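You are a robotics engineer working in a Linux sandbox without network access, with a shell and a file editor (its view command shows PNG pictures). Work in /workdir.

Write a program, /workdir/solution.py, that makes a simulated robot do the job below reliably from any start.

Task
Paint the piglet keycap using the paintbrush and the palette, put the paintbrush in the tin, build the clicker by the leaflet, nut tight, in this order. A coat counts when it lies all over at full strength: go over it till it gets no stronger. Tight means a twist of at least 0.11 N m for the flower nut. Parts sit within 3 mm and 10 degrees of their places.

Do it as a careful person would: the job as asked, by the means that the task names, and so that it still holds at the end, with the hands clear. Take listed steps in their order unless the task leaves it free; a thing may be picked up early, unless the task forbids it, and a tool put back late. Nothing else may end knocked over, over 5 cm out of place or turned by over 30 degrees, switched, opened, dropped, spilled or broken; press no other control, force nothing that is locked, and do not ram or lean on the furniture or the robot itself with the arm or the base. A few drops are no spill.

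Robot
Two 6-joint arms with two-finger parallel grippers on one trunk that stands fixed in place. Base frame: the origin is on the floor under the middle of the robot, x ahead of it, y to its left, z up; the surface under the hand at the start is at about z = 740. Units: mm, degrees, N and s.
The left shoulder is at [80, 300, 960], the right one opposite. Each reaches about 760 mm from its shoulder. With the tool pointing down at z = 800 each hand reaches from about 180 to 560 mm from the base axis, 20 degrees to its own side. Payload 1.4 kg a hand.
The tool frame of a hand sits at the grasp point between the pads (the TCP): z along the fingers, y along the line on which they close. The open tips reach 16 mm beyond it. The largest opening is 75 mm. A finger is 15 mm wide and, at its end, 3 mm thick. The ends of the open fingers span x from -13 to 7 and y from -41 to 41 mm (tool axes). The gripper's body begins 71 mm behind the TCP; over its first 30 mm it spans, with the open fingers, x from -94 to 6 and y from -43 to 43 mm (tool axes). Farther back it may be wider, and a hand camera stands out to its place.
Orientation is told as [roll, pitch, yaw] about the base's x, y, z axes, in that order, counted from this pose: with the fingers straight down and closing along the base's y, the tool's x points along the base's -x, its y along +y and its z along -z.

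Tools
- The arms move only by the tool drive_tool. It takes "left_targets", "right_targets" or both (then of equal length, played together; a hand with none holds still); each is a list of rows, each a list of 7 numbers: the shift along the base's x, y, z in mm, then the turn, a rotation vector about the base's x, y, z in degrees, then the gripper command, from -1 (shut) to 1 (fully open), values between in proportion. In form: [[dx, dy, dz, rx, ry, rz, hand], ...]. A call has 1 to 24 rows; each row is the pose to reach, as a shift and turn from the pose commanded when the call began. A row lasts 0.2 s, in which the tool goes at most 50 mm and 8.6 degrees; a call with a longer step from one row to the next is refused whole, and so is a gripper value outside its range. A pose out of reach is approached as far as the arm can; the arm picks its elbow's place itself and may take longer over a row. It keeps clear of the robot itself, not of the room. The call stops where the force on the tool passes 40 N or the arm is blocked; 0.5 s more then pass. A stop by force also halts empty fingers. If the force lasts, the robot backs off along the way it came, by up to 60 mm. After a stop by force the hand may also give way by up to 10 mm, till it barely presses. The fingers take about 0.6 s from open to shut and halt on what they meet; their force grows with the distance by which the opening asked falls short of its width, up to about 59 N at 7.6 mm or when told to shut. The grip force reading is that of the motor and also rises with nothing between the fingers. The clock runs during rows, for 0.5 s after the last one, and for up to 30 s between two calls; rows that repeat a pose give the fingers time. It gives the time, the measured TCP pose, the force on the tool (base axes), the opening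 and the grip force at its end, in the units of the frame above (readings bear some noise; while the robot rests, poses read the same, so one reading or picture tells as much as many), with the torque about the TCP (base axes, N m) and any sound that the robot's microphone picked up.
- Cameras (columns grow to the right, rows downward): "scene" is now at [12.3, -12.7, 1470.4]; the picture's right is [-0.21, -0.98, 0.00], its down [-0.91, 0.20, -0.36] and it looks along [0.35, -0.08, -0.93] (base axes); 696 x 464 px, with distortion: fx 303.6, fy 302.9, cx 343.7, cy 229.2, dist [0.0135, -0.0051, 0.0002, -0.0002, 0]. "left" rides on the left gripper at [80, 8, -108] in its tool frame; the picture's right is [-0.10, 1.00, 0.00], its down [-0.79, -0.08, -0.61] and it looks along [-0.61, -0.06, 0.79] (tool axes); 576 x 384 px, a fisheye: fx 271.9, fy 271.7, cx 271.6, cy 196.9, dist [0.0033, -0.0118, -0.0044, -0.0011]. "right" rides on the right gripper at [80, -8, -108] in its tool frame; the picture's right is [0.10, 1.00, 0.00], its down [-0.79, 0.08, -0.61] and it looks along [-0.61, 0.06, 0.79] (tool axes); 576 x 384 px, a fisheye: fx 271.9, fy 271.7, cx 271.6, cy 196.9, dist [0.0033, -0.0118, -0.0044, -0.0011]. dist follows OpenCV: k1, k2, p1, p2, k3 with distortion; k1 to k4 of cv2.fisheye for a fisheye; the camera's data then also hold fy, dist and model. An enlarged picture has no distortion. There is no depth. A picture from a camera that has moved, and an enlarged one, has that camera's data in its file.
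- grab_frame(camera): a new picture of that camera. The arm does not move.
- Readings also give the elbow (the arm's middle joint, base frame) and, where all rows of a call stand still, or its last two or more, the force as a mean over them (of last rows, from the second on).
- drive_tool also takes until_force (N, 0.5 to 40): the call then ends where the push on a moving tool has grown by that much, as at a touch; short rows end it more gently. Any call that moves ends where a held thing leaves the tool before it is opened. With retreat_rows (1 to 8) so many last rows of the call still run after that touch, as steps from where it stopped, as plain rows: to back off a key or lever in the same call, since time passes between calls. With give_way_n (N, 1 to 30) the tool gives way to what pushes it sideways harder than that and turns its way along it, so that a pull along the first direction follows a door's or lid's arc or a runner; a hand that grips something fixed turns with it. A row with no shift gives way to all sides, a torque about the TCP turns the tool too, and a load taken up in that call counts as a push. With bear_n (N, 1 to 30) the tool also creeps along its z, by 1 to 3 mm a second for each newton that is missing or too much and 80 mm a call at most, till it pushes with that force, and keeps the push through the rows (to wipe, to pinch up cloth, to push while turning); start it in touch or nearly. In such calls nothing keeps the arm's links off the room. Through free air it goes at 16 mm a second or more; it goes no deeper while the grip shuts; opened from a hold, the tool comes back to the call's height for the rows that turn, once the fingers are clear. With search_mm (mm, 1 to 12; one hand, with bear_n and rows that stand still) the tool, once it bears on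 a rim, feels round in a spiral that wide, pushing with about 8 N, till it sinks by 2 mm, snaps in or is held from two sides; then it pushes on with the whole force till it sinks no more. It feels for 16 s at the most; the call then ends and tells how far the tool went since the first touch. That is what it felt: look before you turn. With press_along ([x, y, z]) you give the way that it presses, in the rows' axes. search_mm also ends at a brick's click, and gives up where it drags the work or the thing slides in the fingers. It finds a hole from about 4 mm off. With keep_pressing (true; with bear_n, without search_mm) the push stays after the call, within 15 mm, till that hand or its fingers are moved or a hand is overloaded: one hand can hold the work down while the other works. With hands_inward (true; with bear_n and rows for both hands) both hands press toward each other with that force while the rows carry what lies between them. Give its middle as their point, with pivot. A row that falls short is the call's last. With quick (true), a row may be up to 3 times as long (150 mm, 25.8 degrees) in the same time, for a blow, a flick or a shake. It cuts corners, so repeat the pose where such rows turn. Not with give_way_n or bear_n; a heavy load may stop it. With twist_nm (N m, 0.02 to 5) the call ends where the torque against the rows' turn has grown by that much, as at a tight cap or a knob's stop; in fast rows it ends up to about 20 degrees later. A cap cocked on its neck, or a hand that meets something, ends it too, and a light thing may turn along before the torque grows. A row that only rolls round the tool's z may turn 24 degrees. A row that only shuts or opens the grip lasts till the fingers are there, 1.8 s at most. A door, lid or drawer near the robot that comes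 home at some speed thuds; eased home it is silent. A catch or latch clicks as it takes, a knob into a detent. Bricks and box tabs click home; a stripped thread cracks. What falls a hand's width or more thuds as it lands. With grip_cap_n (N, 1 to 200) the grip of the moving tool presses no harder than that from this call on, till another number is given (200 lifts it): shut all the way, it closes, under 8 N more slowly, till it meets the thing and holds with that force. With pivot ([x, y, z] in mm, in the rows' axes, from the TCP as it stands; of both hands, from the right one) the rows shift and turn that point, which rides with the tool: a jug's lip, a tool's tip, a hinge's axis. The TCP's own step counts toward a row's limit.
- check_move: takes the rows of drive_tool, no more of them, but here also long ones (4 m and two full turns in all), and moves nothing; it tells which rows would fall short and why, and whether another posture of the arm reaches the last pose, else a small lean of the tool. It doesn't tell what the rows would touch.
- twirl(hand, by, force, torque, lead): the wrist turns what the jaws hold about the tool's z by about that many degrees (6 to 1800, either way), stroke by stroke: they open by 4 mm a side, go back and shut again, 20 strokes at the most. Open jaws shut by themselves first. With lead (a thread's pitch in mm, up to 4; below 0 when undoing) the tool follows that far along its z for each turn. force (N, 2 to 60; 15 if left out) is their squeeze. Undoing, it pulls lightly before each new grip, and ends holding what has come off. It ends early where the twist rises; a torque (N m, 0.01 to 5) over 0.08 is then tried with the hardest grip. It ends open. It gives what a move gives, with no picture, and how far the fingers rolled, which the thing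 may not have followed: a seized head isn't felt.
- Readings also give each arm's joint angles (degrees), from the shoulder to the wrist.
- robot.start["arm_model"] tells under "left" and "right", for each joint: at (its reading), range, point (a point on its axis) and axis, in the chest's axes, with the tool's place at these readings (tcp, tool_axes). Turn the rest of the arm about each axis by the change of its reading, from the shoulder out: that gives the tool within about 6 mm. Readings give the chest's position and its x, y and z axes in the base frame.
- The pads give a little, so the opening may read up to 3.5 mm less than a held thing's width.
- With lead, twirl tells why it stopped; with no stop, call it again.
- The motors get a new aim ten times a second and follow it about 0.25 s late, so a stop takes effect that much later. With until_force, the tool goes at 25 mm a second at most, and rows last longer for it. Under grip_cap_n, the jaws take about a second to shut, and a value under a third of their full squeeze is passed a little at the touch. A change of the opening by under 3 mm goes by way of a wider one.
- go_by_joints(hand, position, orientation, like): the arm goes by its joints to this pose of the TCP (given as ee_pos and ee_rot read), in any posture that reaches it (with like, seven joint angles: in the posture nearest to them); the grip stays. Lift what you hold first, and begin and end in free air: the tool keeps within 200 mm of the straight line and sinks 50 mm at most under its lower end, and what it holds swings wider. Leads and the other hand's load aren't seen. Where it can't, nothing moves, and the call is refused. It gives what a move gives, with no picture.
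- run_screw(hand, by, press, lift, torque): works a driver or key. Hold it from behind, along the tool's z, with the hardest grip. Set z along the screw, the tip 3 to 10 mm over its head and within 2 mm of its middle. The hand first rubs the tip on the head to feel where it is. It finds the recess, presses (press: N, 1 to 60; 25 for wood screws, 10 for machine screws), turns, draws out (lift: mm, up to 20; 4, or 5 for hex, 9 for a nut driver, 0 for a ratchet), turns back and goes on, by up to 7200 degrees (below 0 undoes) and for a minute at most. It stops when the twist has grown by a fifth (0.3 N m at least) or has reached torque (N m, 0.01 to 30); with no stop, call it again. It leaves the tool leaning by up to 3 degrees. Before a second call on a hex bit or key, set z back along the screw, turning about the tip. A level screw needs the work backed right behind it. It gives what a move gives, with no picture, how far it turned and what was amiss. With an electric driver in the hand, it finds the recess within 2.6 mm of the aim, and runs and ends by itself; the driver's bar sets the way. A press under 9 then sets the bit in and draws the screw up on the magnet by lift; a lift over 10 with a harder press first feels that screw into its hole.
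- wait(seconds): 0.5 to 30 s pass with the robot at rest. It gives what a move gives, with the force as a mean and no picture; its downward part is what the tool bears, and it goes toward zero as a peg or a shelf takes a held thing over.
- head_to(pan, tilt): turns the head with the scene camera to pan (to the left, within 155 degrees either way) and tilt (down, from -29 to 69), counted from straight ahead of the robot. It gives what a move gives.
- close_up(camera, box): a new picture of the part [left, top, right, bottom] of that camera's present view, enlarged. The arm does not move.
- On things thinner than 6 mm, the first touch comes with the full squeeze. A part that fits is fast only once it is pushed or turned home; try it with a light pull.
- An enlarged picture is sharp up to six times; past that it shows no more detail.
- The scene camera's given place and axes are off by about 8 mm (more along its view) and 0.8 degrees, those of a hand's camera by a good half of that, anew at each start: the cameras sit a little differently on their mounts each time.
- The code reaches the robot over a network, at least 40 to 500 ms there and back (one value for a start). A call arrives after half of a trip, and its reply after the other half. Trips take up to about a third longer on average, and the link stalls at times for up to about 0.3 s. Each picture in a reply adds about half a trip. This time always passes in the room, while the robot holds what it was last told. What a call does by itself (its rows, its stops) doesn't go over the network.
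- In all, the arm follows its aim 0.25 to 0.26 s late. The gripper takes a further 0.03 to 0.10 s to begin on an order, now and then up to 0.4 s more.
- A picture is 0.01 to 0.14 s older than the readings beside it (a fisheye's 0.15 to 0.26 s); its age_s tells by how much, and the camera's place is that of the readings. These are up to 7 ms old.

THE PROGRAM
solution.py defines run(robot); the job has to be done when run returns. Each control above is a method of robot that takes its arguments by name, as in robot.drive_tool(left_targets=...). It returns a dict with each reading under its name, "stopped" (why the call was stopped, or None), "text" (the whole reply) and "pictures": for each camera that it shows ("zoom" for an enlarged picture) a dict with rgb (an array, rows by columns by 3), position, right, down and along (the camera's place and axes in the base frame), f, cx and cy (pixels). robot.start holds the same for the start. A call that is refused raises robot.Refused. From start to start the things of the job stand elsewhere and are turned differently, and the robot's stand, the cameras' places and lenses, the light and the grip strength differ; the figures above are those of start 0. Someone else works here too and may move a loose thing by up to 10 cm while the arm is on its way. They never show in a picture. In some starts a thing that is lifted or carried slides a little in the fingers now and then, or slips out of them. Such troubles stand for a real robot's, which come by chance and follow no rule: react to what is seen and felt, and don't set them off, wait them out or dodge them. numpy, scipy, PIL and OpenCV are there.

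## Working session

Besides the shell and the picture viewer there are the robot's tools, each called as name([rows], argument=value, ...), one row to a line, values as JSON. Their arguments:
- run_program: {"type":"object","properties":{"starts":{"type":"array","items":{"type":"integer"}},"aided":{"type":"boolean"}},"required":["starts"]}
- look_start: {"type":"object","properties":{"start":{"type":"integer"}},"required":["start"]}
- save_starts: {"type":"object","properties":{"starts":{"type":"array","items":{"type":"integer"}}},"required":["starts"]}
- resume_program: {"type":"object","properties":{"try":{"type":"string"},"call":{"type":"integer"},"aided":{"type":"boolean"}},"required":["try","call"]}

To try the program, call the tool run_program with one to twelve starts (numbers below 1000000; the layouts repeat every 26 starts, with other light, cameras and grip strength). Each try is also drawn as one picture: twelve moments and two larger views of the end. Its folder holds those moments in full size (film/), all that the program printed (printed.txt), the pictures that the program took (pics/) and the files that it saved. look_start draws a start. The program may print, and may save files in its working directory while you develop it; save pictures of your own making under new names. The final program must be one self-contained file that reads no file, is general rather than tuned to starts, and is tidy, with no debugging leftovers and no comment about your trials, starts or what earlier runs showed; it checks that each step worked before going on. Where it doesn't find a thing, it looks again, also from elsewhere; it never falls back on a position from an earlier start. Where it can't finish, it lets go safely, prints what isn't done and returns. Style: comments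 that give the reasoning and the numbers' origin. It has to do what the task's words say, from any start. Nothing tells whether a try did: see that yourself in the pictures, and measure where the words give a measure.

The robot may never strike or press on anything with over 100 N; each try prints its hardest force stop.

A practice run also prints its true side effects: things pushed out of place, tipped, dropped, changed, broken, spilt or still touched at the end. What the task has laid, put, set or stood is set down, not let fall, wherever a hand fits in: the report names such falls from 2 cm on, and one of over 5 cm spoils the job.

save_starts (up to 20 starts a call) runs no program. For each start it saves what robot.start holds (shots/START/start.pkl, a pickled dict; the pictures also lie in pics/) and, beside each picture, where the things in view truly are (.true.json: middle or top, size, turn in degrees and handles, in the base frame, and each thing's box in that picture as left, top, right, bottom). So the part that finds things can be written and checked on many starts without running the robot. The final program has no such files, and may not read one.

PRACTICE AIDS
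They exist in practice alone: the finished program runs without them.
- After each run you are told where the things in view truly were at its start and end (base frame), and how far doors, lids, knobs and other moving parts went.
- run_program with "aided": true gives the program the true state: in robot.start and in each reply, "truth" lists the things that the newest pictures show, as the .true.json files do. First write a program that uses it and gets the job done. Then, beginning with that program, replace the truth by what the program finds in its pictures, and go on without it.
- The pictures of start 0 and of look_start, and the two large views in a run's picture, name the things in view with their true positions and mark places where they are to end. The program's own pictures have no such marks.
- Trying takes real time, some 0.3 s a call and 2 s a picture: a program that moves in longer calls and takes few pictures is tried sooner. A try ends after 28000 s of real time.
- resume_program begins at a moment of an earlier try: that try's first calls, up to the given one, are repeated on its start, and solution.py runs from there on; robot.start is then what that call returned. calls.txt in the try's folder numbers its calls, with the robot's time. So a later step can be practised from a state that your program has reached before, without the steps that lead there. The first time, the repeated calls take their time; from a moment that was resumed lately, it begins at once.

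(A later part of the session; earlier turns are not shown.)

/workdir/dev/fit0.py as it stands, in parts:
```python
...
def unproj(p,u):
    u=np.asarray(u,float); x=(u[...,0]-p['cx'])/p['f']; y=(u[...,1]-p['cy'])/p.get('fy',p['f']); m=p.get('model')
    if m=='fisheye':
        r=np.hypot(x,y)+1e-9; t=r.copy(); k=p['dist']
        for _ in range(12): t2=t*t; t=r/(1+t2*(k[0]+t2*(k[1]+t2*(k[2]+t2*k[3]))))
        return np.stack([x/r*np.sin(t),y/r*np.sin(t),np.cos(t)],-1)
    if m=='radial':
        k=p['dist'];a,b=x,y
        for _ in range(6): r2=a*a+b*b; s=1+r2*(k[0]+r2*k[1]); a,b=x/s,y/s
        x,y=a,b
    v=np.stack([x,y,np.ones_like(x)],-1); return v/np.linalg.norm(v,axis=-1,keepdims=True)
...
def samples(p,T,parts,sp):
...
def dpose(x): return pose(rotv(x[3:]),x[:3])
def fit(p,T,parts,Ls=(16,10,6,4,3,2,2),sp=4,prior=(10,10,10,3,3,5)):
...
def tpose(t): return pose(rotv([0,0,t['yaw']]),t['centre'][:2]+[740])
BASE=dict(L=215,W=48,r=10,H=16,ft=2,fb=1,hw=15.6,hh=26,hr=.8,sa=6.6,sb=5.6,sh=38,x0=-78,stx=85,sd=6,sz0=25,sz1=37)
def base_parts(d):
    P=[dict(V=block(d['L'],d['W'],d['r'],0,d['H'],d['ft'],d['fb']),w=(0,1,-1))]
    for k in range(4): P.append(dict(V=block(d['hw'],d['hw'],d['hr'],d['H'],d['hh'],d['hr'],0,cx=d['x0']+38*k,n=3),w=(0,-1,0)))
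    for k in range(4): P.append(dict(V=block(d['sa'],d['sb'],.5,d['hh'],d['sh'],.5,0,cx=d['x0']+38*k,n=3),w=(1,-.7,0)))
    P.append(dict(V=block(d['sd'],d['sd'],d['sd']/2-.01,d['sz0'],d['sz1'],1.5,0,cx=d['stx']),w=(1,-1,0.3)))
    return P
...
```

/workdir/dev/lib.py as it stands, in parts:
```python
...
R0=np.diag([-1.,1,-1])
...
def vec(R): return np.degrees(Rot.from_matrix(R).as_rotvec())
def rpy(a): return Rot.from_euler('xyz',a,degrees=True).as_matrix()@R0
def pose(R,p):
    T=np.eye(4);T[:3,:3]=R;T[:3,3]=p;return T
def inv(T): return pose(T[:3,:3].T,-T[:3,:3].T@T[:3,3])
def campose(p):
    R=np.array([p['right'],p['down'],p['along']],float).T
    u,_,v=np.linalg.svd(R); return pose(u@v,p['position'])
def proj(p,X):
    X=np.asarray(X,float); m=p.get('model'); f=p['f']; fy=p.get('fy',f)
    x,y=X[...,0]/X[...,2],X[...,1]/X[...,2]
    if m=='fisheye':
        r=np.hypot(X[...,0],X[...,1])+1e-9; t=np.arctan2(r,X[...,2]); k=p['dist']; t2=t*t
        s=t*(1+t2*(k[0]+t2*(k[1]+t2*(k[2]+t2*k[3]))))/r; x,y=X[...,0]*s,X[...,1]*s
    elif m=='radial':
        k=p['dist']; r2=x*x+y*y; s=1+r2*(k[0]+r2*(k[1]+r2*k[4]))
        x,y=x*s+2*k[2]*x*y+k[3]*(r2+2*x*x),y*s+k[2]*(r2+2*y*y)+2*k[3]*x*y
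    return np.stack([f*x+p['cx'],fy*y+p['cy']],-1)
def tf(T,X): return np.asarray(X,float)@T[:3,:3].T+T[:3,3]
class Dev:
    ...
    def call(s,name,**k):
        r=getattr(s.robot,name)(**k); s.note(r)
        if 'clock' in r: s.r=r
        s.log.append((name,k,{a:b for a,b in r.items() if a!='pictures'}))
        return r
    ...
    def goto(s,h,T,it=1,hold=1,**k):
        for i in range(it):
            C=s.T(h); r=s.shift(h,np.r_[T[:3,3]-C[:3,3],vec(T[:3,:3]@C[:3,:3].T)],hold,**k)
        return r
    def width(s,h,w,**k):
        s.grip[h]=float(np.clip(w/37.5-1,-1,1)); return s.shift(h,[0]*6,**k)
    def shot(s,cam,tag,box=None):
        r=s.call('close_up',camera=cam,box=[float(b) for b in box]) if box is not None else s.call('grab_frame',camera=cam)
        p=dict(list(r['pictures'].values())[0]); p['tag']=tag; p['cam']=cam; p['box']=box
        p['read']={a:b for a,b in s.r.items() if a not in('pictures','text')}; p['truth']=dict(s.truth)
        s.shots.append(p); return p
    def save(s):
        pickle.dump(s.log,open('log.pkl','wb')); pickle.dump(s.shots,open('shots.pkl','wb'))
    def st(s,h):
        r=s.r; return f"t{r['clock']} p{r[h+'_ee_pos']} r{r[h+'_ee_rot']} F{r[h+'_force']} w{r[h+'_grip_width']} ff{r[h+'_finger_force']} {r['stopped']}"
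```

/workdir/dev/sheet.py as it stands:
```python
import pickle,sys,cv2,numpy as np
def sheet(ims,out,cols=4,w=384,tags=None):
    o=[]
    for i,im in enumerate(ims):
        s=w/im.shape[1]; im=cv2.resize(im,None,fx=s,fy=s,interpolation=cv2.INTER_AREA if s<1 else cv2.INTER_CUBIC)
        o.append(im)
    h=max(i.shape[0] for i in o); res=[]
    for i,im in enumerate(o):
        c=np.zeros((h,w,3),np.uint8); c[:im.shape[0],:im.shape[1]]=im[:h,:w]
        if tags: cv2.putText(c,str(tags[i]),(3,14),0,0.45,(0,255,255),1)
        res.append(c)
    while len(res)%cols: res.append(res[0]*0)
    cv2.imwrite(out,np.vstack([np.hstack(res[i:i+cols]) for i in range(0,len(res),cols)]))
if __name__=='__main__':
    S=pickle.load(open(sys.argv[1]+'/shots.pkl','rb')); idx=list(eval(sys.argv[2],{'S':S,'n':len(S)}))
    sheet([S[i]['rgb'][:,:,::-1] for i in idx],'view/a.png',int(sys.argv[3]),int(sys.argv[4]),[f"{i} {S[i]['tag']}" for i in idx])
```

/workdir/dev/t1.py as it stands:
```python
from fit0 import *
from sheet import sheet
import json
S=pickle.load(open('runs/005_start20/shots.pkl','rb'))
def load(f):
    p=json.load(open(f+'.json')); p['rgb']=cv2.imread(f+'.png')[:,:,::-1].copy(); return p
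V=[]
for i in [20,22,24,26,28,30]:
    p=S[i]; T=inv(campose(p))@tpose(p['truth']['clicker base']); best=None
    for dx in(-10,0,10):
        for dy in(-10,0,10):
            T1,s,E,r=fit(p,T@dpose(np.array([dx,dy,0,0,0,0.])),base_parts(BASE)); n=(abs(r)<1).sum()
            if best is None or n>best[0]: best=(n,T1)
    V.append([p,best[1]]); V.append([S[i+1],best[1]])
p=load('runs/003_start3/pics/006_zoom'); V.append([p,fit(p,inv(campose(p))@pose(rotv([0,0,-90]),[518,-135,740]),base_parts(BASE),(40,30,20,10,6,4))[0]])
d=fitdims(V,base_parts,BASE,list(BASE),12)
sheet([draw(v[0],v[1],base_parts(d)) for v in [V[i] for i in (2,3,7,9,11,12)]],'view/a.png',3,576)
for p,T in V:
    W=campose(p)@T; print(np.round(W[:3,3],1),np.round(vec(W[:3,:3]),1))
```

View /workdir/view/a.png

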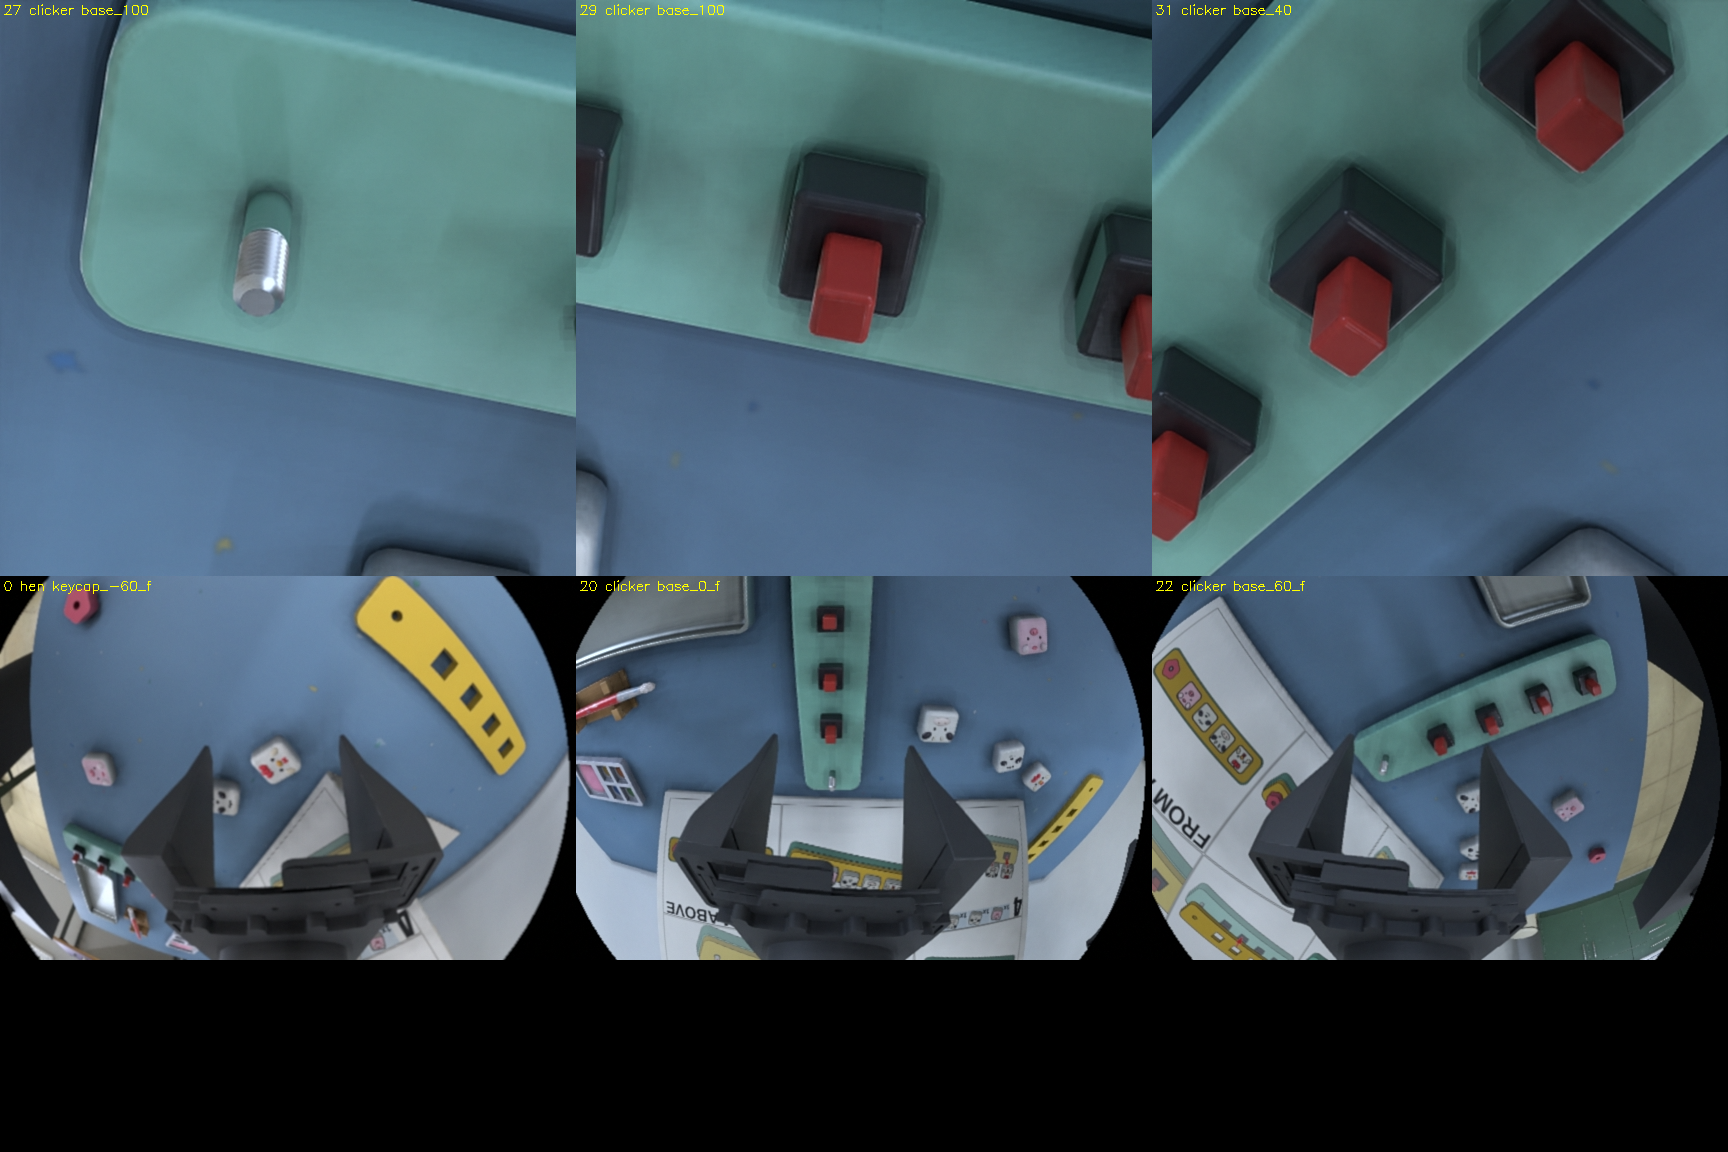

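```bash
cd /workdir; time python3 dev/t1.py
```

```text
{'L': 214.79, 'W': 48.05, 'r': 9.71, 'H': 16.76, 'ft': 2.69, 'fb': 1.38, 'hw': 15.67, 'hh': 26.43, 'hr': 1.07, 'sa': 6.68, 'sb': 6.38, 'sh': 38.39, 'x0': -77.99, 'stx': 85.19, 'sd': 5.97, 'sz0': 24.72, 'sz1': 35.91} [0.11 0.12 0.11 0.1  0.1  0.09 0.1  0.08 0.12 0.11 0.1  0.08 0.1 ]
[346.  -47.  736.6] [-1.5  4.2  4.2]
[347.  -46.5 735.3] [-1.1  3.9  4.3]
[347.6 -43.9 736.2] [-2.2  3.5  4.2]
[347.2 -43.6 736.5] [-2.8  3.6  4.3]
[346.7 -42.2 735. ] [-2.3  2.7  4. ]
[346.3 -41.8 734.8] [-3.1  2.7  4. ]
[348.7 -43.3 737.1] [-2.6  2.7  3.9]
[347.9 -42.  735.8] [-2.6  2.6  3.7]
[347.1 -41.7 732. ] [-2.6  2.9  4.1]
[347.8 -41.9 732.7] [-3.4  0.9  2.7]
[349.4 -46.  732.8] [-2.   3.9  4. ]
[349.5 -45.6 733.3] [-1.8  3.6  4. ]
[ 511.6 -142.2  752. ] [ -0.6   0.8 -90.4]
real	0m25.762s
user	0m25.693s
sys	0m0.160s
```

View /workdir/view/a.png

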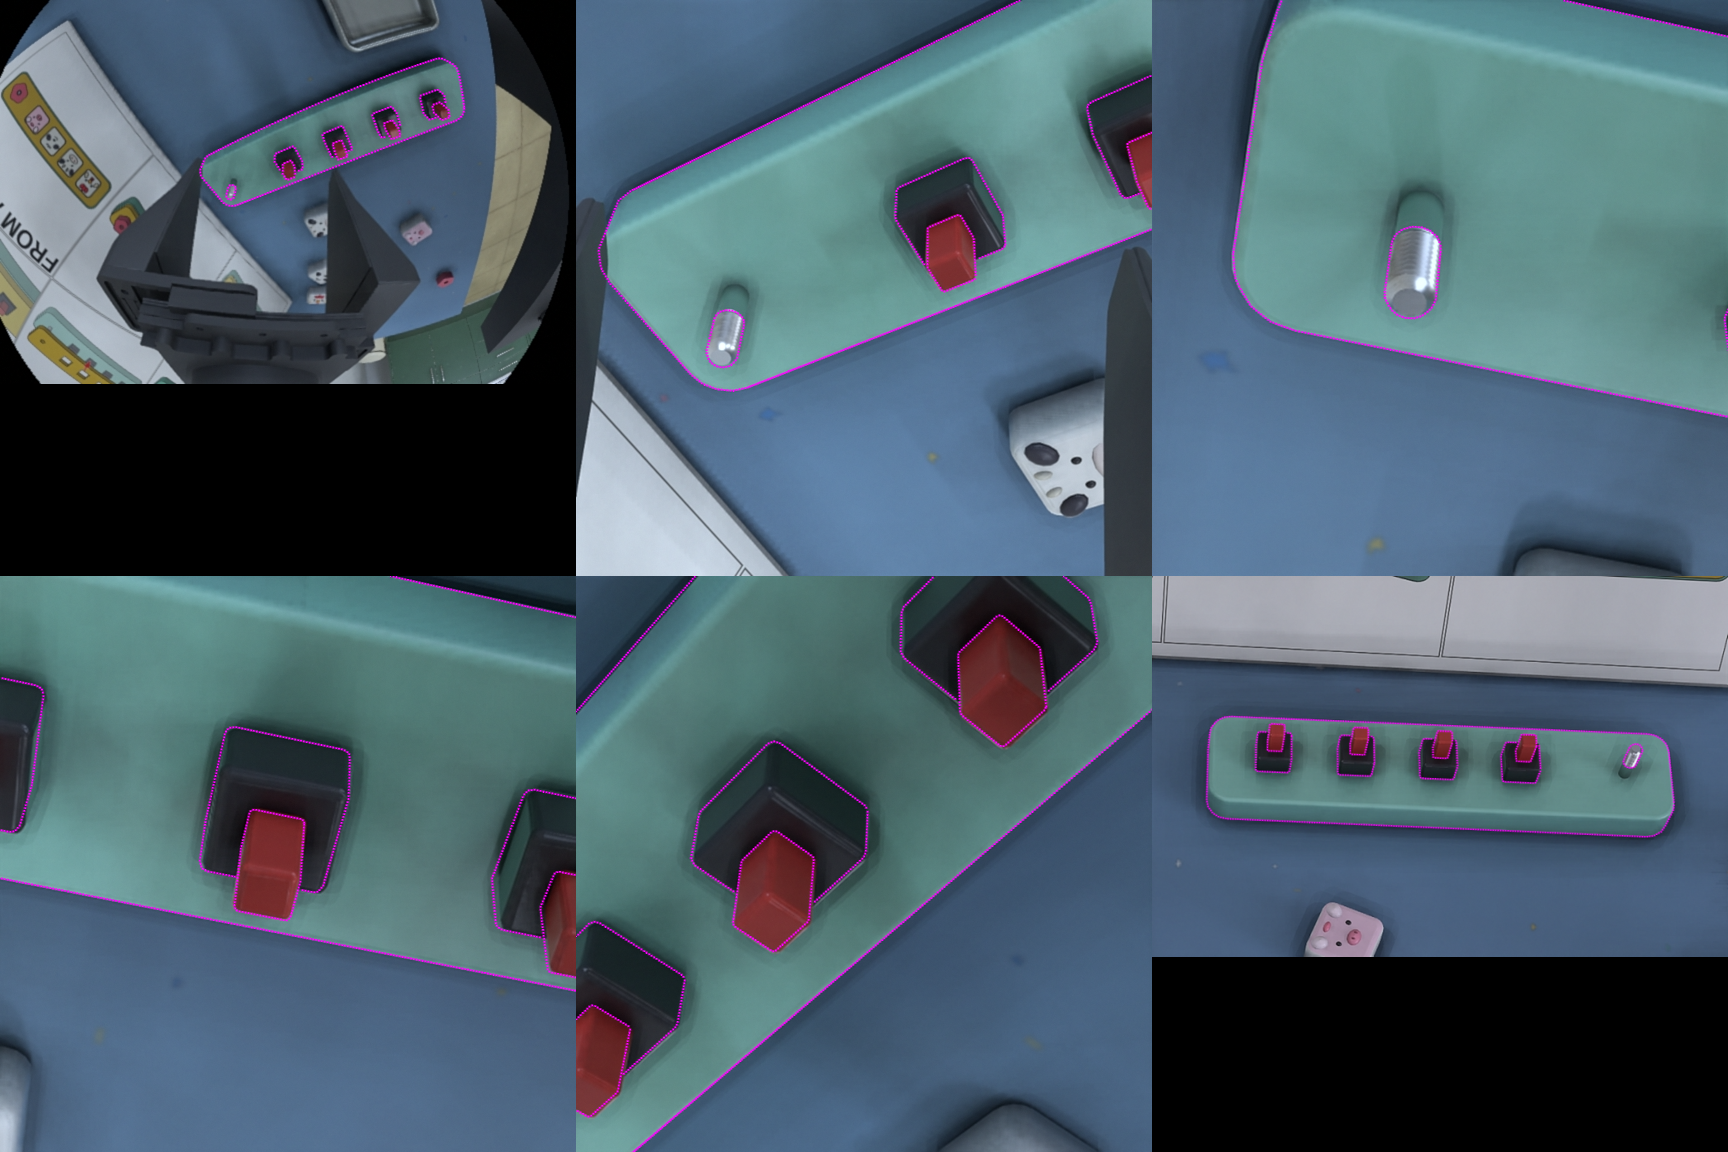

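```bash
cd /workdir; cat >> dev/lib.py <<'E'
SIDE={'left':1.,'right':-1.}
def rx(a): a=np.radians(a);c,s=np.cos(a),np.sin(a);return np.array([[1,0,0],[0,c,-s],[0,s,c]])
def ry(a): a=np.radians(a);c,s=np.cos(a),np.sin(a);return np.array([[c,0,s],[0,1,0],[-s,0,c]])
def rz(a): a=np.radians(a);c,s=np.cos(a),np.sin(a);return np.array([[c,-s,0],[s,c,0],[0,0,1]])
UP,FORE,BEND,DROP,TCPW=264.,252.24,13.76,74.3,np.array([44.,0,166.])
def canon(h,j): s=SIDE[h]; return np.array([-s*j[0],j[1],j[3],j[4],s*(j[5]-90),s*j[6]])
def fk(h,q):
    A=rz(q[0]); ez=np.array([0,0,1.]); P=np.array([60,300*SIDE[h],960.])+A@[20,0,0]
    P=P+A@ry(q[1])@ez*UP+A@ry(q[1]+q[2]-BEND)@ez*FORE; B=A@ry(q[1]+q[2]+q[3]-180); P=P-B@ez*DROP
    R=B@rx(q[4])@rz(q[5])@R0; return pose(R,P+R@TCPW)
def ik(h,T):
    R=T[:3,:3]; W=T[:3,3]-R@TCPW-[60,300*SIDE[h],960]; q1=np.degrees(np.arctan2(W[1],W[0]))
    M=rz(-q1)@R@R0; p=np.degrees(np.arctan2(M[0,2],M[2,2])); q5=np.degrees(np.arcsin(-M[1,2])); q6=np.degrees(np.arctan2(M[1,0],M[1,1]))
    r=np.hypot(W[0],W[1])-20+DROP*np.sin(np.radians(p)); z=W[2]+DROP*np.cos(np.radians(p)); D=np.hypot(r,z)
    c=(D*D-UP**2-FORE**2)/(2*UP*FORE)
    if abs(c)>1: return None
    e=np.arccos(c); q2=np.degrees(np.arctan2(r,z)-np.arctan2(FORE*np.sin(e),UP+FORE*np.cos(e))); q3=np.degrees(e)+BEND
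    return np.array([q1,q2,q3,p+180-q2-q3,q5,q6])
def okq(q,m=3): return q is not None and abs(q[3])<88-m and abs(q[4])<88-m and abs(q[5])<118-m and q[2]>30 and q[2]<175-m
E
cat > dev/t2.py <<'E'
from lib import *
L=pickle.load(open('runs/005_start20/log.pkl','rb')); E=[]
for n,k,r in L:
    if 'clock' in r:
        for h in SIDE:
            T=pose(rpy(r[h+'_ee_rot']),r[h+'_ee_pos']); q=canon(h,r[h+'_joint angles']); F=fk(h,q); D=inv(F)@T
            E.append(np.r_[D[:3,3],vec(D[:3,:3]),ik(h,T)-q])
print(np.round(np.mean(E,0),2),np.round(np.std(E,0),2))
S=pickle.load(open('runs/005_start20/shots.pkl','rb'))
for h in SIDE:
    E=[]
    for p in S:
        if p['cam']==h:
            r=p['read'];T=pose(rpy(r[h+'_ee_rot']),r[h+'_ee_pos']); D=inv(T)@campose(p); E.append(np.r_[D[:3,3],D[:3,:3].T.ravel()])
    print(np.round(np.mean(E,0),4),np.round(np.std(E,0),4))
E
python3 dev/t2.py
cat > dev/e2.py <<'E'
def run(robot):
    d=Dev(robot)
    try: body(d)
    finally: d.save()
def body(d):
    T=d.truth; rng=np.random.default_rng(1); b=T['clicker base']; B=pose(rz(b['yaw']),b['centre'][:2]+[740])
    cor=tf(B,[[x,y,z] for x in(-110,110) for y in(-26,26) for z in (0,38)])
    for h in SIDE:
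        d.shot(h,'f75'); n=0; q=ik(h,d.T(h)); cand=[]
        while len(cand)<36:
            az=np.degrees(np.arctan2(b['centre'][1]-300*SIDE[h],b['centre'][0]-60))
            tilt=rng.normal(0,1,2)*(12 if len(cand)%2 else 1)
            R=rz(az)@ry(tilt[0])@rx(tilt[1])@rz(rng.uniform(-110,110))@R0; hgt=rng.uniform(60,130)
            P=tf(B,[rng.uniform(-60,60),rng.uniform(-30,30),20])-R[:,2]*hgt-R[:,0]*rng.uniform(10,60)
            q=ik(h,pose(R,P))
            if okq(q) and P[2]>815 and tf(pose(R,P),[[100,0,-100]])[0,0]>170 and tf(pose(R,P),[[-94,0,-71]])[0,0]<520: cand.append((q[5],pose(R,P)))
        order=sorted(cand[:18],key=lambda c:c[0])+sorted(cand[18:],key=lambda c:-c[0])
        for _,G in order:
            q0=ik(h,d.T(h)); q1=ik(h,G); m=int(np.ceil(abs(q1-q0).max()/60))
            for i in range(m): d.goto(h,fk(h,q0+(q1-q0)*(i+1)/m),hold=3 if i==m-1 else 0)
            p=d.shot(h,'base'); u=proj(p,tf(inv(campose(p)),cor)); lo=np.maximum(u.min(0)-15,[60,0]); hi=np.minimum(u.max(0)+15,[500,383])
            d.shot(h,'basez',[*lo,*hi]); d.p(d.st(h))
        G=pose(rpy([0,0,0]),[400,300*SIDE[h],880]); q0=ik(h,d.T(h)); q1=ik(h,G)
        for i in range(3): d.goto(h,fk(h,q0+(q1-q0)*(i+1)/3))
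        for w in (75,50,30,10,0):
            d.width(h,w,hold=5); d.shot(h,f'fing{w}'); d.shot(h,f'fingz{w}',[176,100,366,290])
        d.width(h,75,hold=3)
E
cat dev/lib.py dev/e2.py > solution.py
```

```text
[ 0.02  0.07 -0.04 -0.04 -0.01  0.03 -0.01 -0.01  0.    0.01  0.04 -0.02] [0.19 0.22 0.21 0.05 0.06 0.05 0.03 0.05 0.06 0.07 0.05 0.05]
[ 7.975690e+01  7.735400e+00 -1.086008e+02 -9.700000e-02  9.953000e-01
  6.000000e-04 -7.872000e-01 -7.630000e-02 -6.120000e-01 -6.091000e-01
 -5.980000e-02  7.908000e-01] [2.058e-01 1.371e-01 1.568e-01 6.000e-04 1.000e-04 7.000e-04 3.000e-04
 6.000e-04 4.000e-04 4.000e-04 7.000e-04 3.000e-04]
[ 7.924800e+01 -8.302900e+00 -1.066714e+02  9.790000e-02  9.952000e-01
  8.000000e-04 -7.873000e-01  7.790000e-02 -6.116000e-01 -6.088000e-01
  5.920000e-02  7.911000e-01] [5.685e-01 4.625e-01 1.899e-01 6.000e-04 1.000e-04 8.000e-04 6.000e-04
 9.000e-04 7.000e-04 7.000e-04 4.000e-04 6.000e-04]
```

run_program(starts=[25,14], aided=true)

```text
start 25: the program ran to its end; ended at 219 s after 259 calls; force stops 0; side effects: none; picture: runs/006_start25/film.png
truly, at the start (base frame, mm): paintbrush middle [385.0, -336.0, 762.0], turned 28.0 degrees; piglet keycap middle [383.0, 106.0, 747.0], turned -23.0 degrees; palette middle [410.0, -93.0, 745.0], turned -26.0 degrees; tin top [267.0, -255.0, 744.0], turned -94.0 degrees; clicker base middle [306.0, 28.0, 759.0], turned -169.0 degrees; clicker cover middle [473.0, 226.0, 744.0], turned -80.0 degrees; flower nut middle [343.0, 368.0, 747.0], turned -42.0 degrees; hen keycap middle [350.0, 240.0, 747.0], turned 10.0 degrees; cow keycap middle [361.0, 183.0, 747.0], turned -88.0 degrees; panda keycap middle [299.0, 140.0, 747.0], turned 128.0 degrees; brush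 rest middle [387.0, -340.0, 752.0], turned -62.0 degrees; tin middle [267.0, -255.0, 749.0], turned -94.0 degrees; first switch stem middle [383.0, 42.0, 774.0], slid to -0.0 (shut 0.0, open 3.0); second switch stem middle [345.0, 35.0, 774.0], slid to -0.0 (shut 0.0, open 3.0); third switch stem middle [308.0, 28.0, 774.0], slid to -0.0 (shut 0.0, open 3.0); fourth switch stem middle [271.0, 21.0, 774.0], slid to -0.0 (shut 0.0, open 3.0)
truly, at the end (base frame, mm): paintbrush middle [385.0, -336.0, 762.0], turned 28.0 degrees; piglet keycap middle [383.0, 106.0, 747.0], turned -23.0 degrees; palette middle [410.0, -93.0, 745.0], turned -26.0 degrees; tin top [267.0, -255.0, 744.0], turned -94.0 degrees; clicker base middle [306.0, 28.0, 759.0], turned -169.0 degrees; clicker cover middle [473.0, 226.0, 744.0], turned -80.0 degrees; flower nut middle [343.0, 368.0, 747.0], turned -42.0 degrees; hen keycap middle [350.0, 240.0, 747.0], turned 10.0 degrees; cow keycap middle [361.0, 183.0, 747.0], turned -88.0 degrees; panda keycap middle [299.0, 140.0, 747.0], turned 128.0 degrees; brush rest middle [387.0, -340.0, 752.0], turned -62.0 degrees; tin middle [267.0, -255.0, 749.0], turned -94.0 degrees; first switch stem middle [383.0, 42.0, 774.0], slid to -0.0 (shut 0.0, open 3.0); second switch stem middle [345.0, 35.0, 774.0], slid to -0.0 (shut 0.0, open 3.0); third switch stem middle [308.0, 28.0, 774.0], slid to -0.0 (shut 0.0, open 3.0); fourth switch stem middle [271.0, 21.0, 774.0], slid to -0.0 (shut 0.0, open 3.0)
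truly, parts that move: first switch stem slides from 0 (shut) to 3 (open) mm: -0 at the start, -0 to -0 on the way, -0 at the end; second switch stem slides from 0 (shut) to 3 (open) mm: -0 at the start, -0 to -0 on the way, -0 at the end; third switch stem slides from 0 (shut) to 3 (open) mm: -0 at the start, -0 to -0 on the way, -0 at the end; fourth switch stem slides from 0 (shut) to 3 (open) mm: -0 at the start, -0 to -0 on the way, -0 at the end

start 14: the program ran to its end; ended at 193 s after 260 calls; force stops 0; side effects: none; picture: runs/006_start14/film.png
truly, at the start (base frame, mm): paintbrush middle [369.0, -217.0, 762.0], turned -3.0 degrees; piglet keycap middle [279.0, 148.0, 747.0], turned -94.0 degrees; palette middle [522.0, -306.0, 745.0], turned 14.0 degrees; tin top [282.0, -212.0, 744.0], turned -91.0 degrees; clicker base middle [313.0, 25.0, 759.0], turned 25.0 degrees; clicker cover middle [426.0, 330.0, 744.0], turned -93.0 degrees; hen keycap middle [356.0, 392.0, 747.0], turned 101.0 degrees; cow keycap middle [376.0, 180.0, 747.0], turned 98.0 degrees; panda keycap middle [436.0, 174.0, 747.0], turned -98.0 degrees; brush rest middle [369.0, -222.0, 752.0], turned -93.0 degrees; tin middle [282.0, -212.0, 749.0], turned -91.0 degrees; leaflet middle [609.0, 136.0, 873.0], turned -93.0 degrees; fourth switch stem middle [346.0, 40.0, 774.0], slid to -0.0 (shut 0.0, open 3.0); third switch stem middle [311.0, 24.0, 774.0], slid to -0.0 (shut 0.0, open 3.0); second switch stem middle [277.0, 8.0, 774.0], slid to -0.0 (shut 0.0, open 3.0); first switch stem middle [242.0, -8.0, 774.0], slid to -0.0 (shut 0.0, open 3.0)
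truly, at the end (base frame, mm): paintbrush middle [369.0, -217.0, 762.0], turned -3.0 degrees; piglet keycap middle [279.0, 148.0, 747.0], turned -94.0 degrees; palette middle [522.0, -306.0, 745.0], turned 14.0 degrees; tin top [282.0, -212.0, 744.0], turned -91.0 degrees; clicker base middle [313.0, 25.0, 759.0], turned 25.0 degrees; clicker cover middle [426.0, 330.0, 744.0], turned -93.0 degrees; flower nut middle [578.0, 398.0, 747.0], turned -163.0 degrees; hen keycap middle [356.0, 392.0, 747.0], turned 101.0 degrees; cow keycap middle [376.0, 180.0, 747.0], turned 98.0 degrees; panda keycap middle [436.0, 174.0, 747.0], turned -98.0 degrees; brush rest middle [369.0, -222.0, 752.0], turned -93.0 degrees; tin middle [282.0, -212.0, 749.0], turned -91.0 degrees; leaflet middle [609.0, 136.0, 873.0], turned -93.0 degrees; fourth switch stem middle [346.0, 40.0, 774.0], slid to -0.0 (shut 0.0, open 3.0); third switch stem middle [311.0, 24.0, 774.0], slid to -0.0 (shut 0.0, open 3.0); second switch stem middle [277.0, 8.0, 774.0], slid to -0.0 (shut 0.0, open 3.0)
truly, parts that move: fourth switch stem slides from 0 (shut) to 3 (open) mm: -0 at the start, -0 to -0 on the way, -0 at the end; third switch stem slides from 0 (shut) to 3 (open) mm: -0 at the start, -0 to -0 on the way, -0 at the end; second switch stem slides from 0 (shut) to 3 (open) mm: -0 at the start, -0 to -0 on the way, -0 at the end; first switch stem slides from 0 (shut) to 3 (open) mm: -0 at the start, -0 to -0 on the way, -0 at the end
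```

```bash
cd /workdir; ls runs
```

```text
003_start3
004_start3
005_start20
006_start14
006_start25
```

```bash
cd /workdir; cat > dev/t3.py <<'E'
from fit0 import *
run=sys.argv[1]
S=pickle.load(open(run+'/shots.pkl','rb'))
BASE.update(L=215,W=48,r=10,H=16,ft=2,fb=1.5,hw=15.6,hh=26,hr=1,sa=6.5,sb=6.5,sh=38,sz0=24.5,sz1=35.7)
parts=base_parts(BASE); V=[]
for i,p in enumerate(S):
    if p['tag']!='base': continue
    T=inv(campose(p))@tpose(p['truth']['clicker base']); best=None
    for dx,dy in [(0,0),(12,0),(-12,0),(0,12),(0,-12),(12,12),(-12,-12),(12,-12),(-12,12)]:
        T1,s,E,r=fit(p,T@dpose(np.array([dx,dy,0,0,0,0.])),parts,(20,14,10,6,4,2),6); n=(abs(r)<.5).sum()/len(samples(p,T1,parts,6))
        if best is None or n>best[0]: best=(n,T1)
        if n>.6: break
    Ta=fit(p,best[1],parts,(3,2,2),3)[0]; Tb,s,E,r=fit(S[i+1],Ta,parts,(6,3,2,2),3)
    V.append((i,best[0],Ta,Tb))
pickle.dump(V,open(run+'/fits.pkl','wb'))
for h in SIDE:
    D=np.array([np.r_[(Ta[:3,3]-Tb[:3,3]),vec(Ta[:3,:3]@Tb[:3,:3].T)] for i,n,Ta,Tb in V if S[i]['cam']==h and n>.45])
    print(h,len(D),np.round(np.median(D,0),2),np.round(1.5*np.median(abs(D-np.median(D,0)),0),2))
    E=[];F=[]
    for i,n,Ta,Tb in V:
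        p=S[i]
        if p['cam']==h:
            r=p['read'];T=pose(rpy(r[h+'_ee_rot']),r[h+'_ee_pos']); D=inv(T)@campose(p); E.append(D[:3,3]); F.append(campose(p)[:3,3]-campose(S[i+1])[:3,3])
    print(np.round(np.mean(E,0),2),np.round(np.std(E,0),2),np.round(np.std(F,0),2))
E
(python3 dev/t3.py runs/006_start25 & python3 dev/t3.py runs/006_start14; wait); python3 dev/sheet.py runs/006_start25 '[73,75,77,79,81,74,76,78,80,82]' 5 350
```

```text
left 30 [-0.26 -0.21 -0.26  0.39 -0.12 -0.04] [0.14 0.13 0.49 0.49 0.29 0.13]
[  79.89    7.86 -108.53] [0.18 0.18 0.17] [0.02 0.   0.02]
right 32 [-0.28 -0.21 -0.21  0.35  0.04  0.02] [0.09 0.08 0.27 0.3  0.15 0.14]
[  80.31   -7.76 -106.75] [0.41 0.74 0.18] [0.02 0.   0.02]
left 33 [-0.29 -0.22 -0.09  0.34 -0.1   0.01] [0.1  0.16 0.53 0.33 0.16 0.09]
[  79.88    7.79 -108.6 ] [0.19 0.22 0.12] [0.02 0.02 0.02]
right 19 [-0.28 -0.24 -0.09  0.14 -0.03 -0.05] [0.13 0.05 0.22 0.23 0.11 0.09]
[  80.12   -8.24 -106.8 ] [0.6  0.61 0.19] [0.09 0.06 0.  ]
numpy/_core/fromnumeric.py:3860: RuntimeWarning: Mean of empty slice.
  return _methods._mean(a, axis=axis, dtype=dtype,
numpy/_core/_methods.py:144: RuntimeWarning: invalid value encountered in scalar divide
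  ret = ret.dtype.type(ret / rcount)
numpy/_core/fromnumeric.py:3860: RuntimeWarning: Mean of empty slice.
  return _methods._mean(a, axis=axis, dtype=dtype,
numpy/_core/_methods.py:144: RuntimeWarning: invalid value encountered in scalar divide
  ret = ret.dtype.type(ret / rcount)
```

```bash
cd /workdir; sed -i "s/return np.stack(\[f\*x+p\['cx'\],fy\*y+p\['cy'\]\],-1)/return np.stack([f*x+p['cx']-.5,fy*y+p['cy']-.5],-1)/" dev/lib.py
sed -i "s/x=(u\[...,0\]-p\['cx'\])/x=(u[...,0]+.5-p['cx'])/; s/y=(u\[...,1\]-p\['cy'\])/y=(u[...,1]+.5-p['cy'])/" dev/fit0.py
(python3 dev/t3.py runs/006_start25 2>/dev/null & python3 dev/t3.py runs/006_start14 2>/dev/null; wait)
cat > dev/t4.py <<'E'
from fit0 import *
from scipy.optimize import least_squares
np.set_printoptions(suppress=True,linewidth=200,precision=2)
for run in ['runs/006_start25','runs/006_start14']:
  S=pickle.load(open(run+'/shots.pkl','rb')); V=pickle.load(open(run+'/fits.pkl','rb'))
  for h in SIDE:
    D=[(S[i],Tb) for i,n,Ta,Tb in V if S[i]['cam']==h and n>.45]
    Ts=[pose(rpy(p['read'][h+'_ee_rot']),p['read'][h+'_ee_pos']) for p,_ in D]
    M=[inv(T)@campose(p) for T,(p,_) in zip(Ts,D)]; M0=pose(Rot.from_matrix([m[:3,:3] for m in M]).mean().as_matrix(),np.mean([m[:3,3] for m in M],0))
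    B=tpose(D[0][0]['truth']['clicker base'])
    for src in ('ee','cam'):
      Q=[ik(h,T if src=='ee' else campose(p)@inv(M0)) for T,(p,_) in zip(Ts,D)]
      def res(x,mode):
        o=[]
        for q,(p,Tb) in zip(Q,D):
            a2=np.radians(q[1]); a3=np.radians(q[1]+q[2]-BEND); a4=np.radians(q[1]+q[2]+q[3]-180)
            dq=x[:6].copy()
            if mode>0: dq+=np.array([0,x[15]*(np.sin(a2)+.7*np.sin(a3)),x[16]*np.sin(a3),-x[17]*np.sin(a4),x[18]*np.sin(np.radians(q[4])),0])
            W=fk(h,q+dq)@M0@dpose(x[6:12])@Tb; E=inv(B@dpose(np.array([x[12],x[13],0,0,0,x[14]])))@W
            o.append(np.r_[E[:3,3]+E[:3,:3]@[0,0,20]-[0,0,20],vec(E[:3,:3])*2])
        return np.array(o)
      for mode in (0,1):
        pr=np.r_[[3]*6,[4]*3,[.5]*3,.4,.4,.3,[3]*4]
        s=least_squares(lambda x:np.r_[res(x,mode).ravel(),x/pr*.7],np.zeros(19),loss='soft_l1')
        r=res(s.x,mode); print(run[-7:],h,src,mode,'dq',s.x[:6],'cam',s.x[6:12],'g',s.x[15:],'rms',np.sqrt((r**2).mean(0))/[1,1,1,2,2,2])
E
python3 dev/t4.py
```

```text
left 30 [-0.11 -0.1  -0.12  0.35  0.01 -0.02] [0.1  0.11 0.49 0.5  0.28 0.15]
[  79.89    7.86 -108.53] [0.18 0.18 0.17] [0.02 0.   0.02]
right 33 [-0.13 -0.1   0.04  0.29  0.11  0.03] [0.11 0.16 0.34 0.36 0.21 0.12]
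[  80.31   -7.76 -106.75] [0.41 0.74 0.18] [0.02 0.   0.02]
left 33 [-0.14 -0.12 -0.01  0.29  0.01  0.01] [0.11 0.2  0.64 0.38 0.15 0.11]
[  79.88    7.79 -108.6 ] [0.19 0.22 0.12] [0.02 0.02 0.02]
right 15 [-0.18 -0.12  0.13  0.07  0.04 -0.04] [0.11 0.09 0.29 0.17 0.06 0.11]
[  80.12   -8.24 -106.8 ] [0.6  0.61 0.19] [0.09 0.06 0.  ]
start25 left ee 0 dq [-0.19  0.69  0.42 -1.3   0.14 -1.95] cam [-0.47  3.13 10.59  0.32 -0.06  0.04] g [0. 0. 0. 0.] rms [1.23 0.62 1.19 0.6  0.43 0.17]
start25 left ee 1 dq [-0.19  0.17 -0.05 -0.94  0.13 -1.95] cam [-0.38  1.98 12.34  0.33 -0.03  0.06] g [ 0.22  0.37  1.17 -0.22] rms [1.17 0.48 1.18 0.61 0.4  0.17]
start25 left cam 0 dq [-0.19  0.73  0.47 -1.4   0.16 -1.9 ] cam [-0.45  3.42 10.16  0.32 -0.07  0.04] g [0. 0. 0. 0.] rms [1.26 0.65 1.17 0.6  0.43 0.18]
start25 left cam 1 dq [-0.19  0.22 -0.14 -0.99  0.13 -1.91] cam [-0.37  2.05 12.2   0.34 -0.03  0.06] g [ 0.18  0.5   1.3  -0.39] rms [1.16 0.52 1.19 0.63 0.39 0.18]
start25 right ee 0 dq [ 0.14  1.24 -0.41  0.95 -2.02  0.79] cam [-1.76  1.92 -6.97  0.4  -0.01  0.04] g [0. 0. 0. 0.] rms [0.88 0.74 0.8  0.39 0.27 0.14]
start25 right ee 1 dq [ 0.03  1.87 -0.53  1.41 -1.99  0.61] cam [-1.91  0.93 -5.95  0.37 -0.02  0.04] g [-0.32 -0.54  1.43  0.12] rms [0.69 0.71 0.72 0.41 0.26 0.14]
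start25 right cam 0 dq [ 0.23  1.15 -0.38  0.96 -2.02  0.78] cam [-1.71  1.26 -6.86  0.43 -0.    0.04] g [0. 0. 0. 0.] rms [0.81 0.75 0.82 0.39 0.27 0.14]
start25 right cam 1 dq [ 0.13  1.76 -0.63  1.28 -2.    0.61] cam [-1.83  0.67 -6.33  0.4  -0.02  0.04] g [-0.3  -0.27  1.25  0.31] rms [0.64 0.72 0.76 0.4  0.26 0.14]
start14 left ee 0 dq [1.22 0.63 0.69 2.11 2.85 0.79] cam [ 0.78 -0.16 -3.09 -0.09  0.04 -0.03] g [0. 0. 0. 0.] rms [0.83 0.75 0.92 0.41 0.4  0.16]
start14 left ee 1 dq [ 1.1   1.8  -0.5   2.34  2.87  0.82] cam [ 1.02  0.01 -3.7  -0.1   0.06 -0.03] g [-0.53  0.54  1.05  0.73] rms [0.86 0.56 0.93 0.45 0.4  0.17]
start14 left cam 0 dq [1.24 0.72 0.68 2.1  2.84 0.75] cam [ 0.65  0.07 -3.52 -0.12  0.06 -0.01] g [0. 0. 0. 0.] rms [0.82 0.78 0.9  0.42 0.4  0.16]
start14 left cam 1 dq [ 1.12  1.86 -0.69  2.33  2.85  0.79] cam [ 0.89  0.18 -4.02 -0.13  0.09  0.  ] g [-0.54  0.77  1.1   0.65] rms [0.84 0.57 0.92 0.45 0.4  0.16]
start14 right ee 0 dq [-3.03  1.39  0.16  2.    2.82 -0.78] cam [-1.25 -1.44  0.7  -0.01  0.4   0.41] g [0. 0. 0. 0.] rms [0.89 1.12 1.02 0.41 0.17 0.17]
start14 right ee 1 dq [-3.2   3.04 -0.9   2.45  2.81 -0.56] cam [-0.83 -1.19  0.11 -0.03  0.39  0.36] g [-0.68 -0.09  0.49  0.83] rms [0.64 1.18 0.99 0.42 0.22 0.18]
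start14 right cam 0 dq [-2.92  1.4  -0.    2.15  2.86 -0.82] cam [-1.28 -2.16  0.76  0.01  0.38  0.39] g [0. 0. 0. 0.] rms [0.86 1.11 1.01 0.41 0.17 0.17]
start14 right cam 1 dq [-3.12  3.17 -0.89  2.66  2.84 -0.57] cam [-0.88 -1.93  0.15 -0.01  0.37  0.35] g [-0.7  -0.44  0.43  0.86] rms [0.65 1.2  0.97 0.42 0.22 0.19]
```

View /workdir/view/a.png

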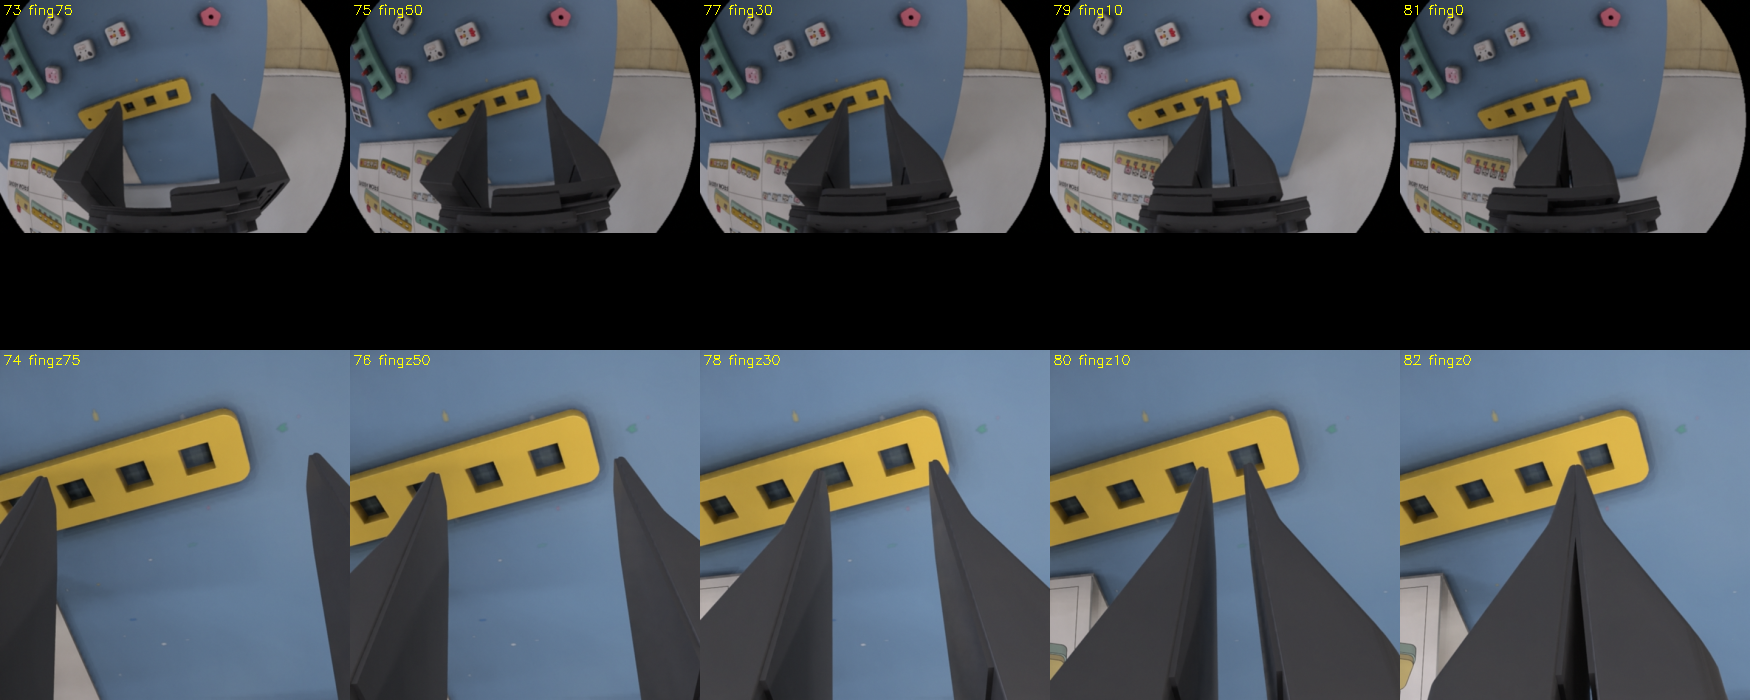

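```bash
cd /workdir
cat > dev/e3.py <<'E'
def run(robot):
    d=Dev(robot)
    try: body(d)
    finally: d.save()
def jmove(d,h,G,hold=3):
    q0=ik(h,d.T(h)); q1=ik(h,G); m=int(np.ceil(abs(q1-q0).max()/60))
    for i in range(m): d.goto(h,fk(h,q0+(q1-q0)*(i+1)/m),hold=hold if i==m-1 else 0)
def body(d):
    T=d.truth; flip=1
    def views(h,name,rad,specs):
        nonlocal flip
        c=np.array(T[name]['centre']); az=np.degrees(np.arctan2(c[1]-300*SIDE[h],c[0]-60)); flip=-flip
        for yaw,hgt,back in specs[::flip]:
            R=rz(az+yaw)@R0; P=c+[0,0,hgt]+R[:,0]*back
            if not okq(ik(h,pose(R,P))): continue
            jmove(d,h,pose(R,P)); p=d.shot(h,name+' f'); X=tf(inv(campose(p)),c); u=proj(p,X); s=max(48,rad*272/np.linalg.norm(X))
            d.shot(h,name,[max(0,u[0]-s),max(0,u[1]-s),min(575,u[0]+s),min(383,u[1]+s)])
    sp=[(-110,50,35),(-65,50,-35),(-20,50,60),(20,50,0),(65,50,35),(110,50,-10)]
    for n in ['piglet keycap','panda keycap','cow keycap','hen keycap','flower nut']: views('left',n,25,sp)
    views('left','clicker cover',120,[(-110,80,0),(-65,80,-35),(-20,80,20),(20,80,0),(65,80,-35),(110,80,-10)])
    jmove(d,'left',pose(rpy([0,0,0]),[400,300,880]))
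    views('right','palette',85,[(-110,60,20),(-65,60,-35),(-20,60,20),(20,60,0),(65,60,-35),(110,60,-10)])
    views('right','paintbrush',120,[(-110,90,0),(-65,90,-35),(-20,90,20),(20,90,0),(65,90,-35),(110,90,-10)])
    views('right','tin',140,[(-100,120,0),(-65,120,-35),(65,120,-35),(100,120,-10)])
    jmove(d,'right',pose(rpy([0,0,0]),[400,-300,880]))
    # side views of the left hand in the scene camera
    d.call('head_to',pan=10,tilt=55)
    for R,P in [(rx(-75)@R0,[330,30,1000]),(rx(-75)@rz(90)@R0,[330,30,1000])]:
        jmove(d,'left',pose(R,P)); d.p(d.st('left'))
        for w in (75,30):
            d.width('left',w,hold=4); p=d.shot('scene','hand f'); u=proj(p,tf(inv(campose(p)),tf(d.T('left'),[0,0,-90]))); d.shot('scene','hand',[u[0]-100,u[1]-90,u[0]+100,u[1]+90])
        u=proj(p,tf(inv(campose(p)),tf(d.T('left'),[-10,0,-25]))); d.shot('scene','hand',[u[0]-55,u[1]-38,u[0]+55,u[1]+38])
E
cat dev/lib.py dev/e3.py > solution.py
```

```text
(no output)
```

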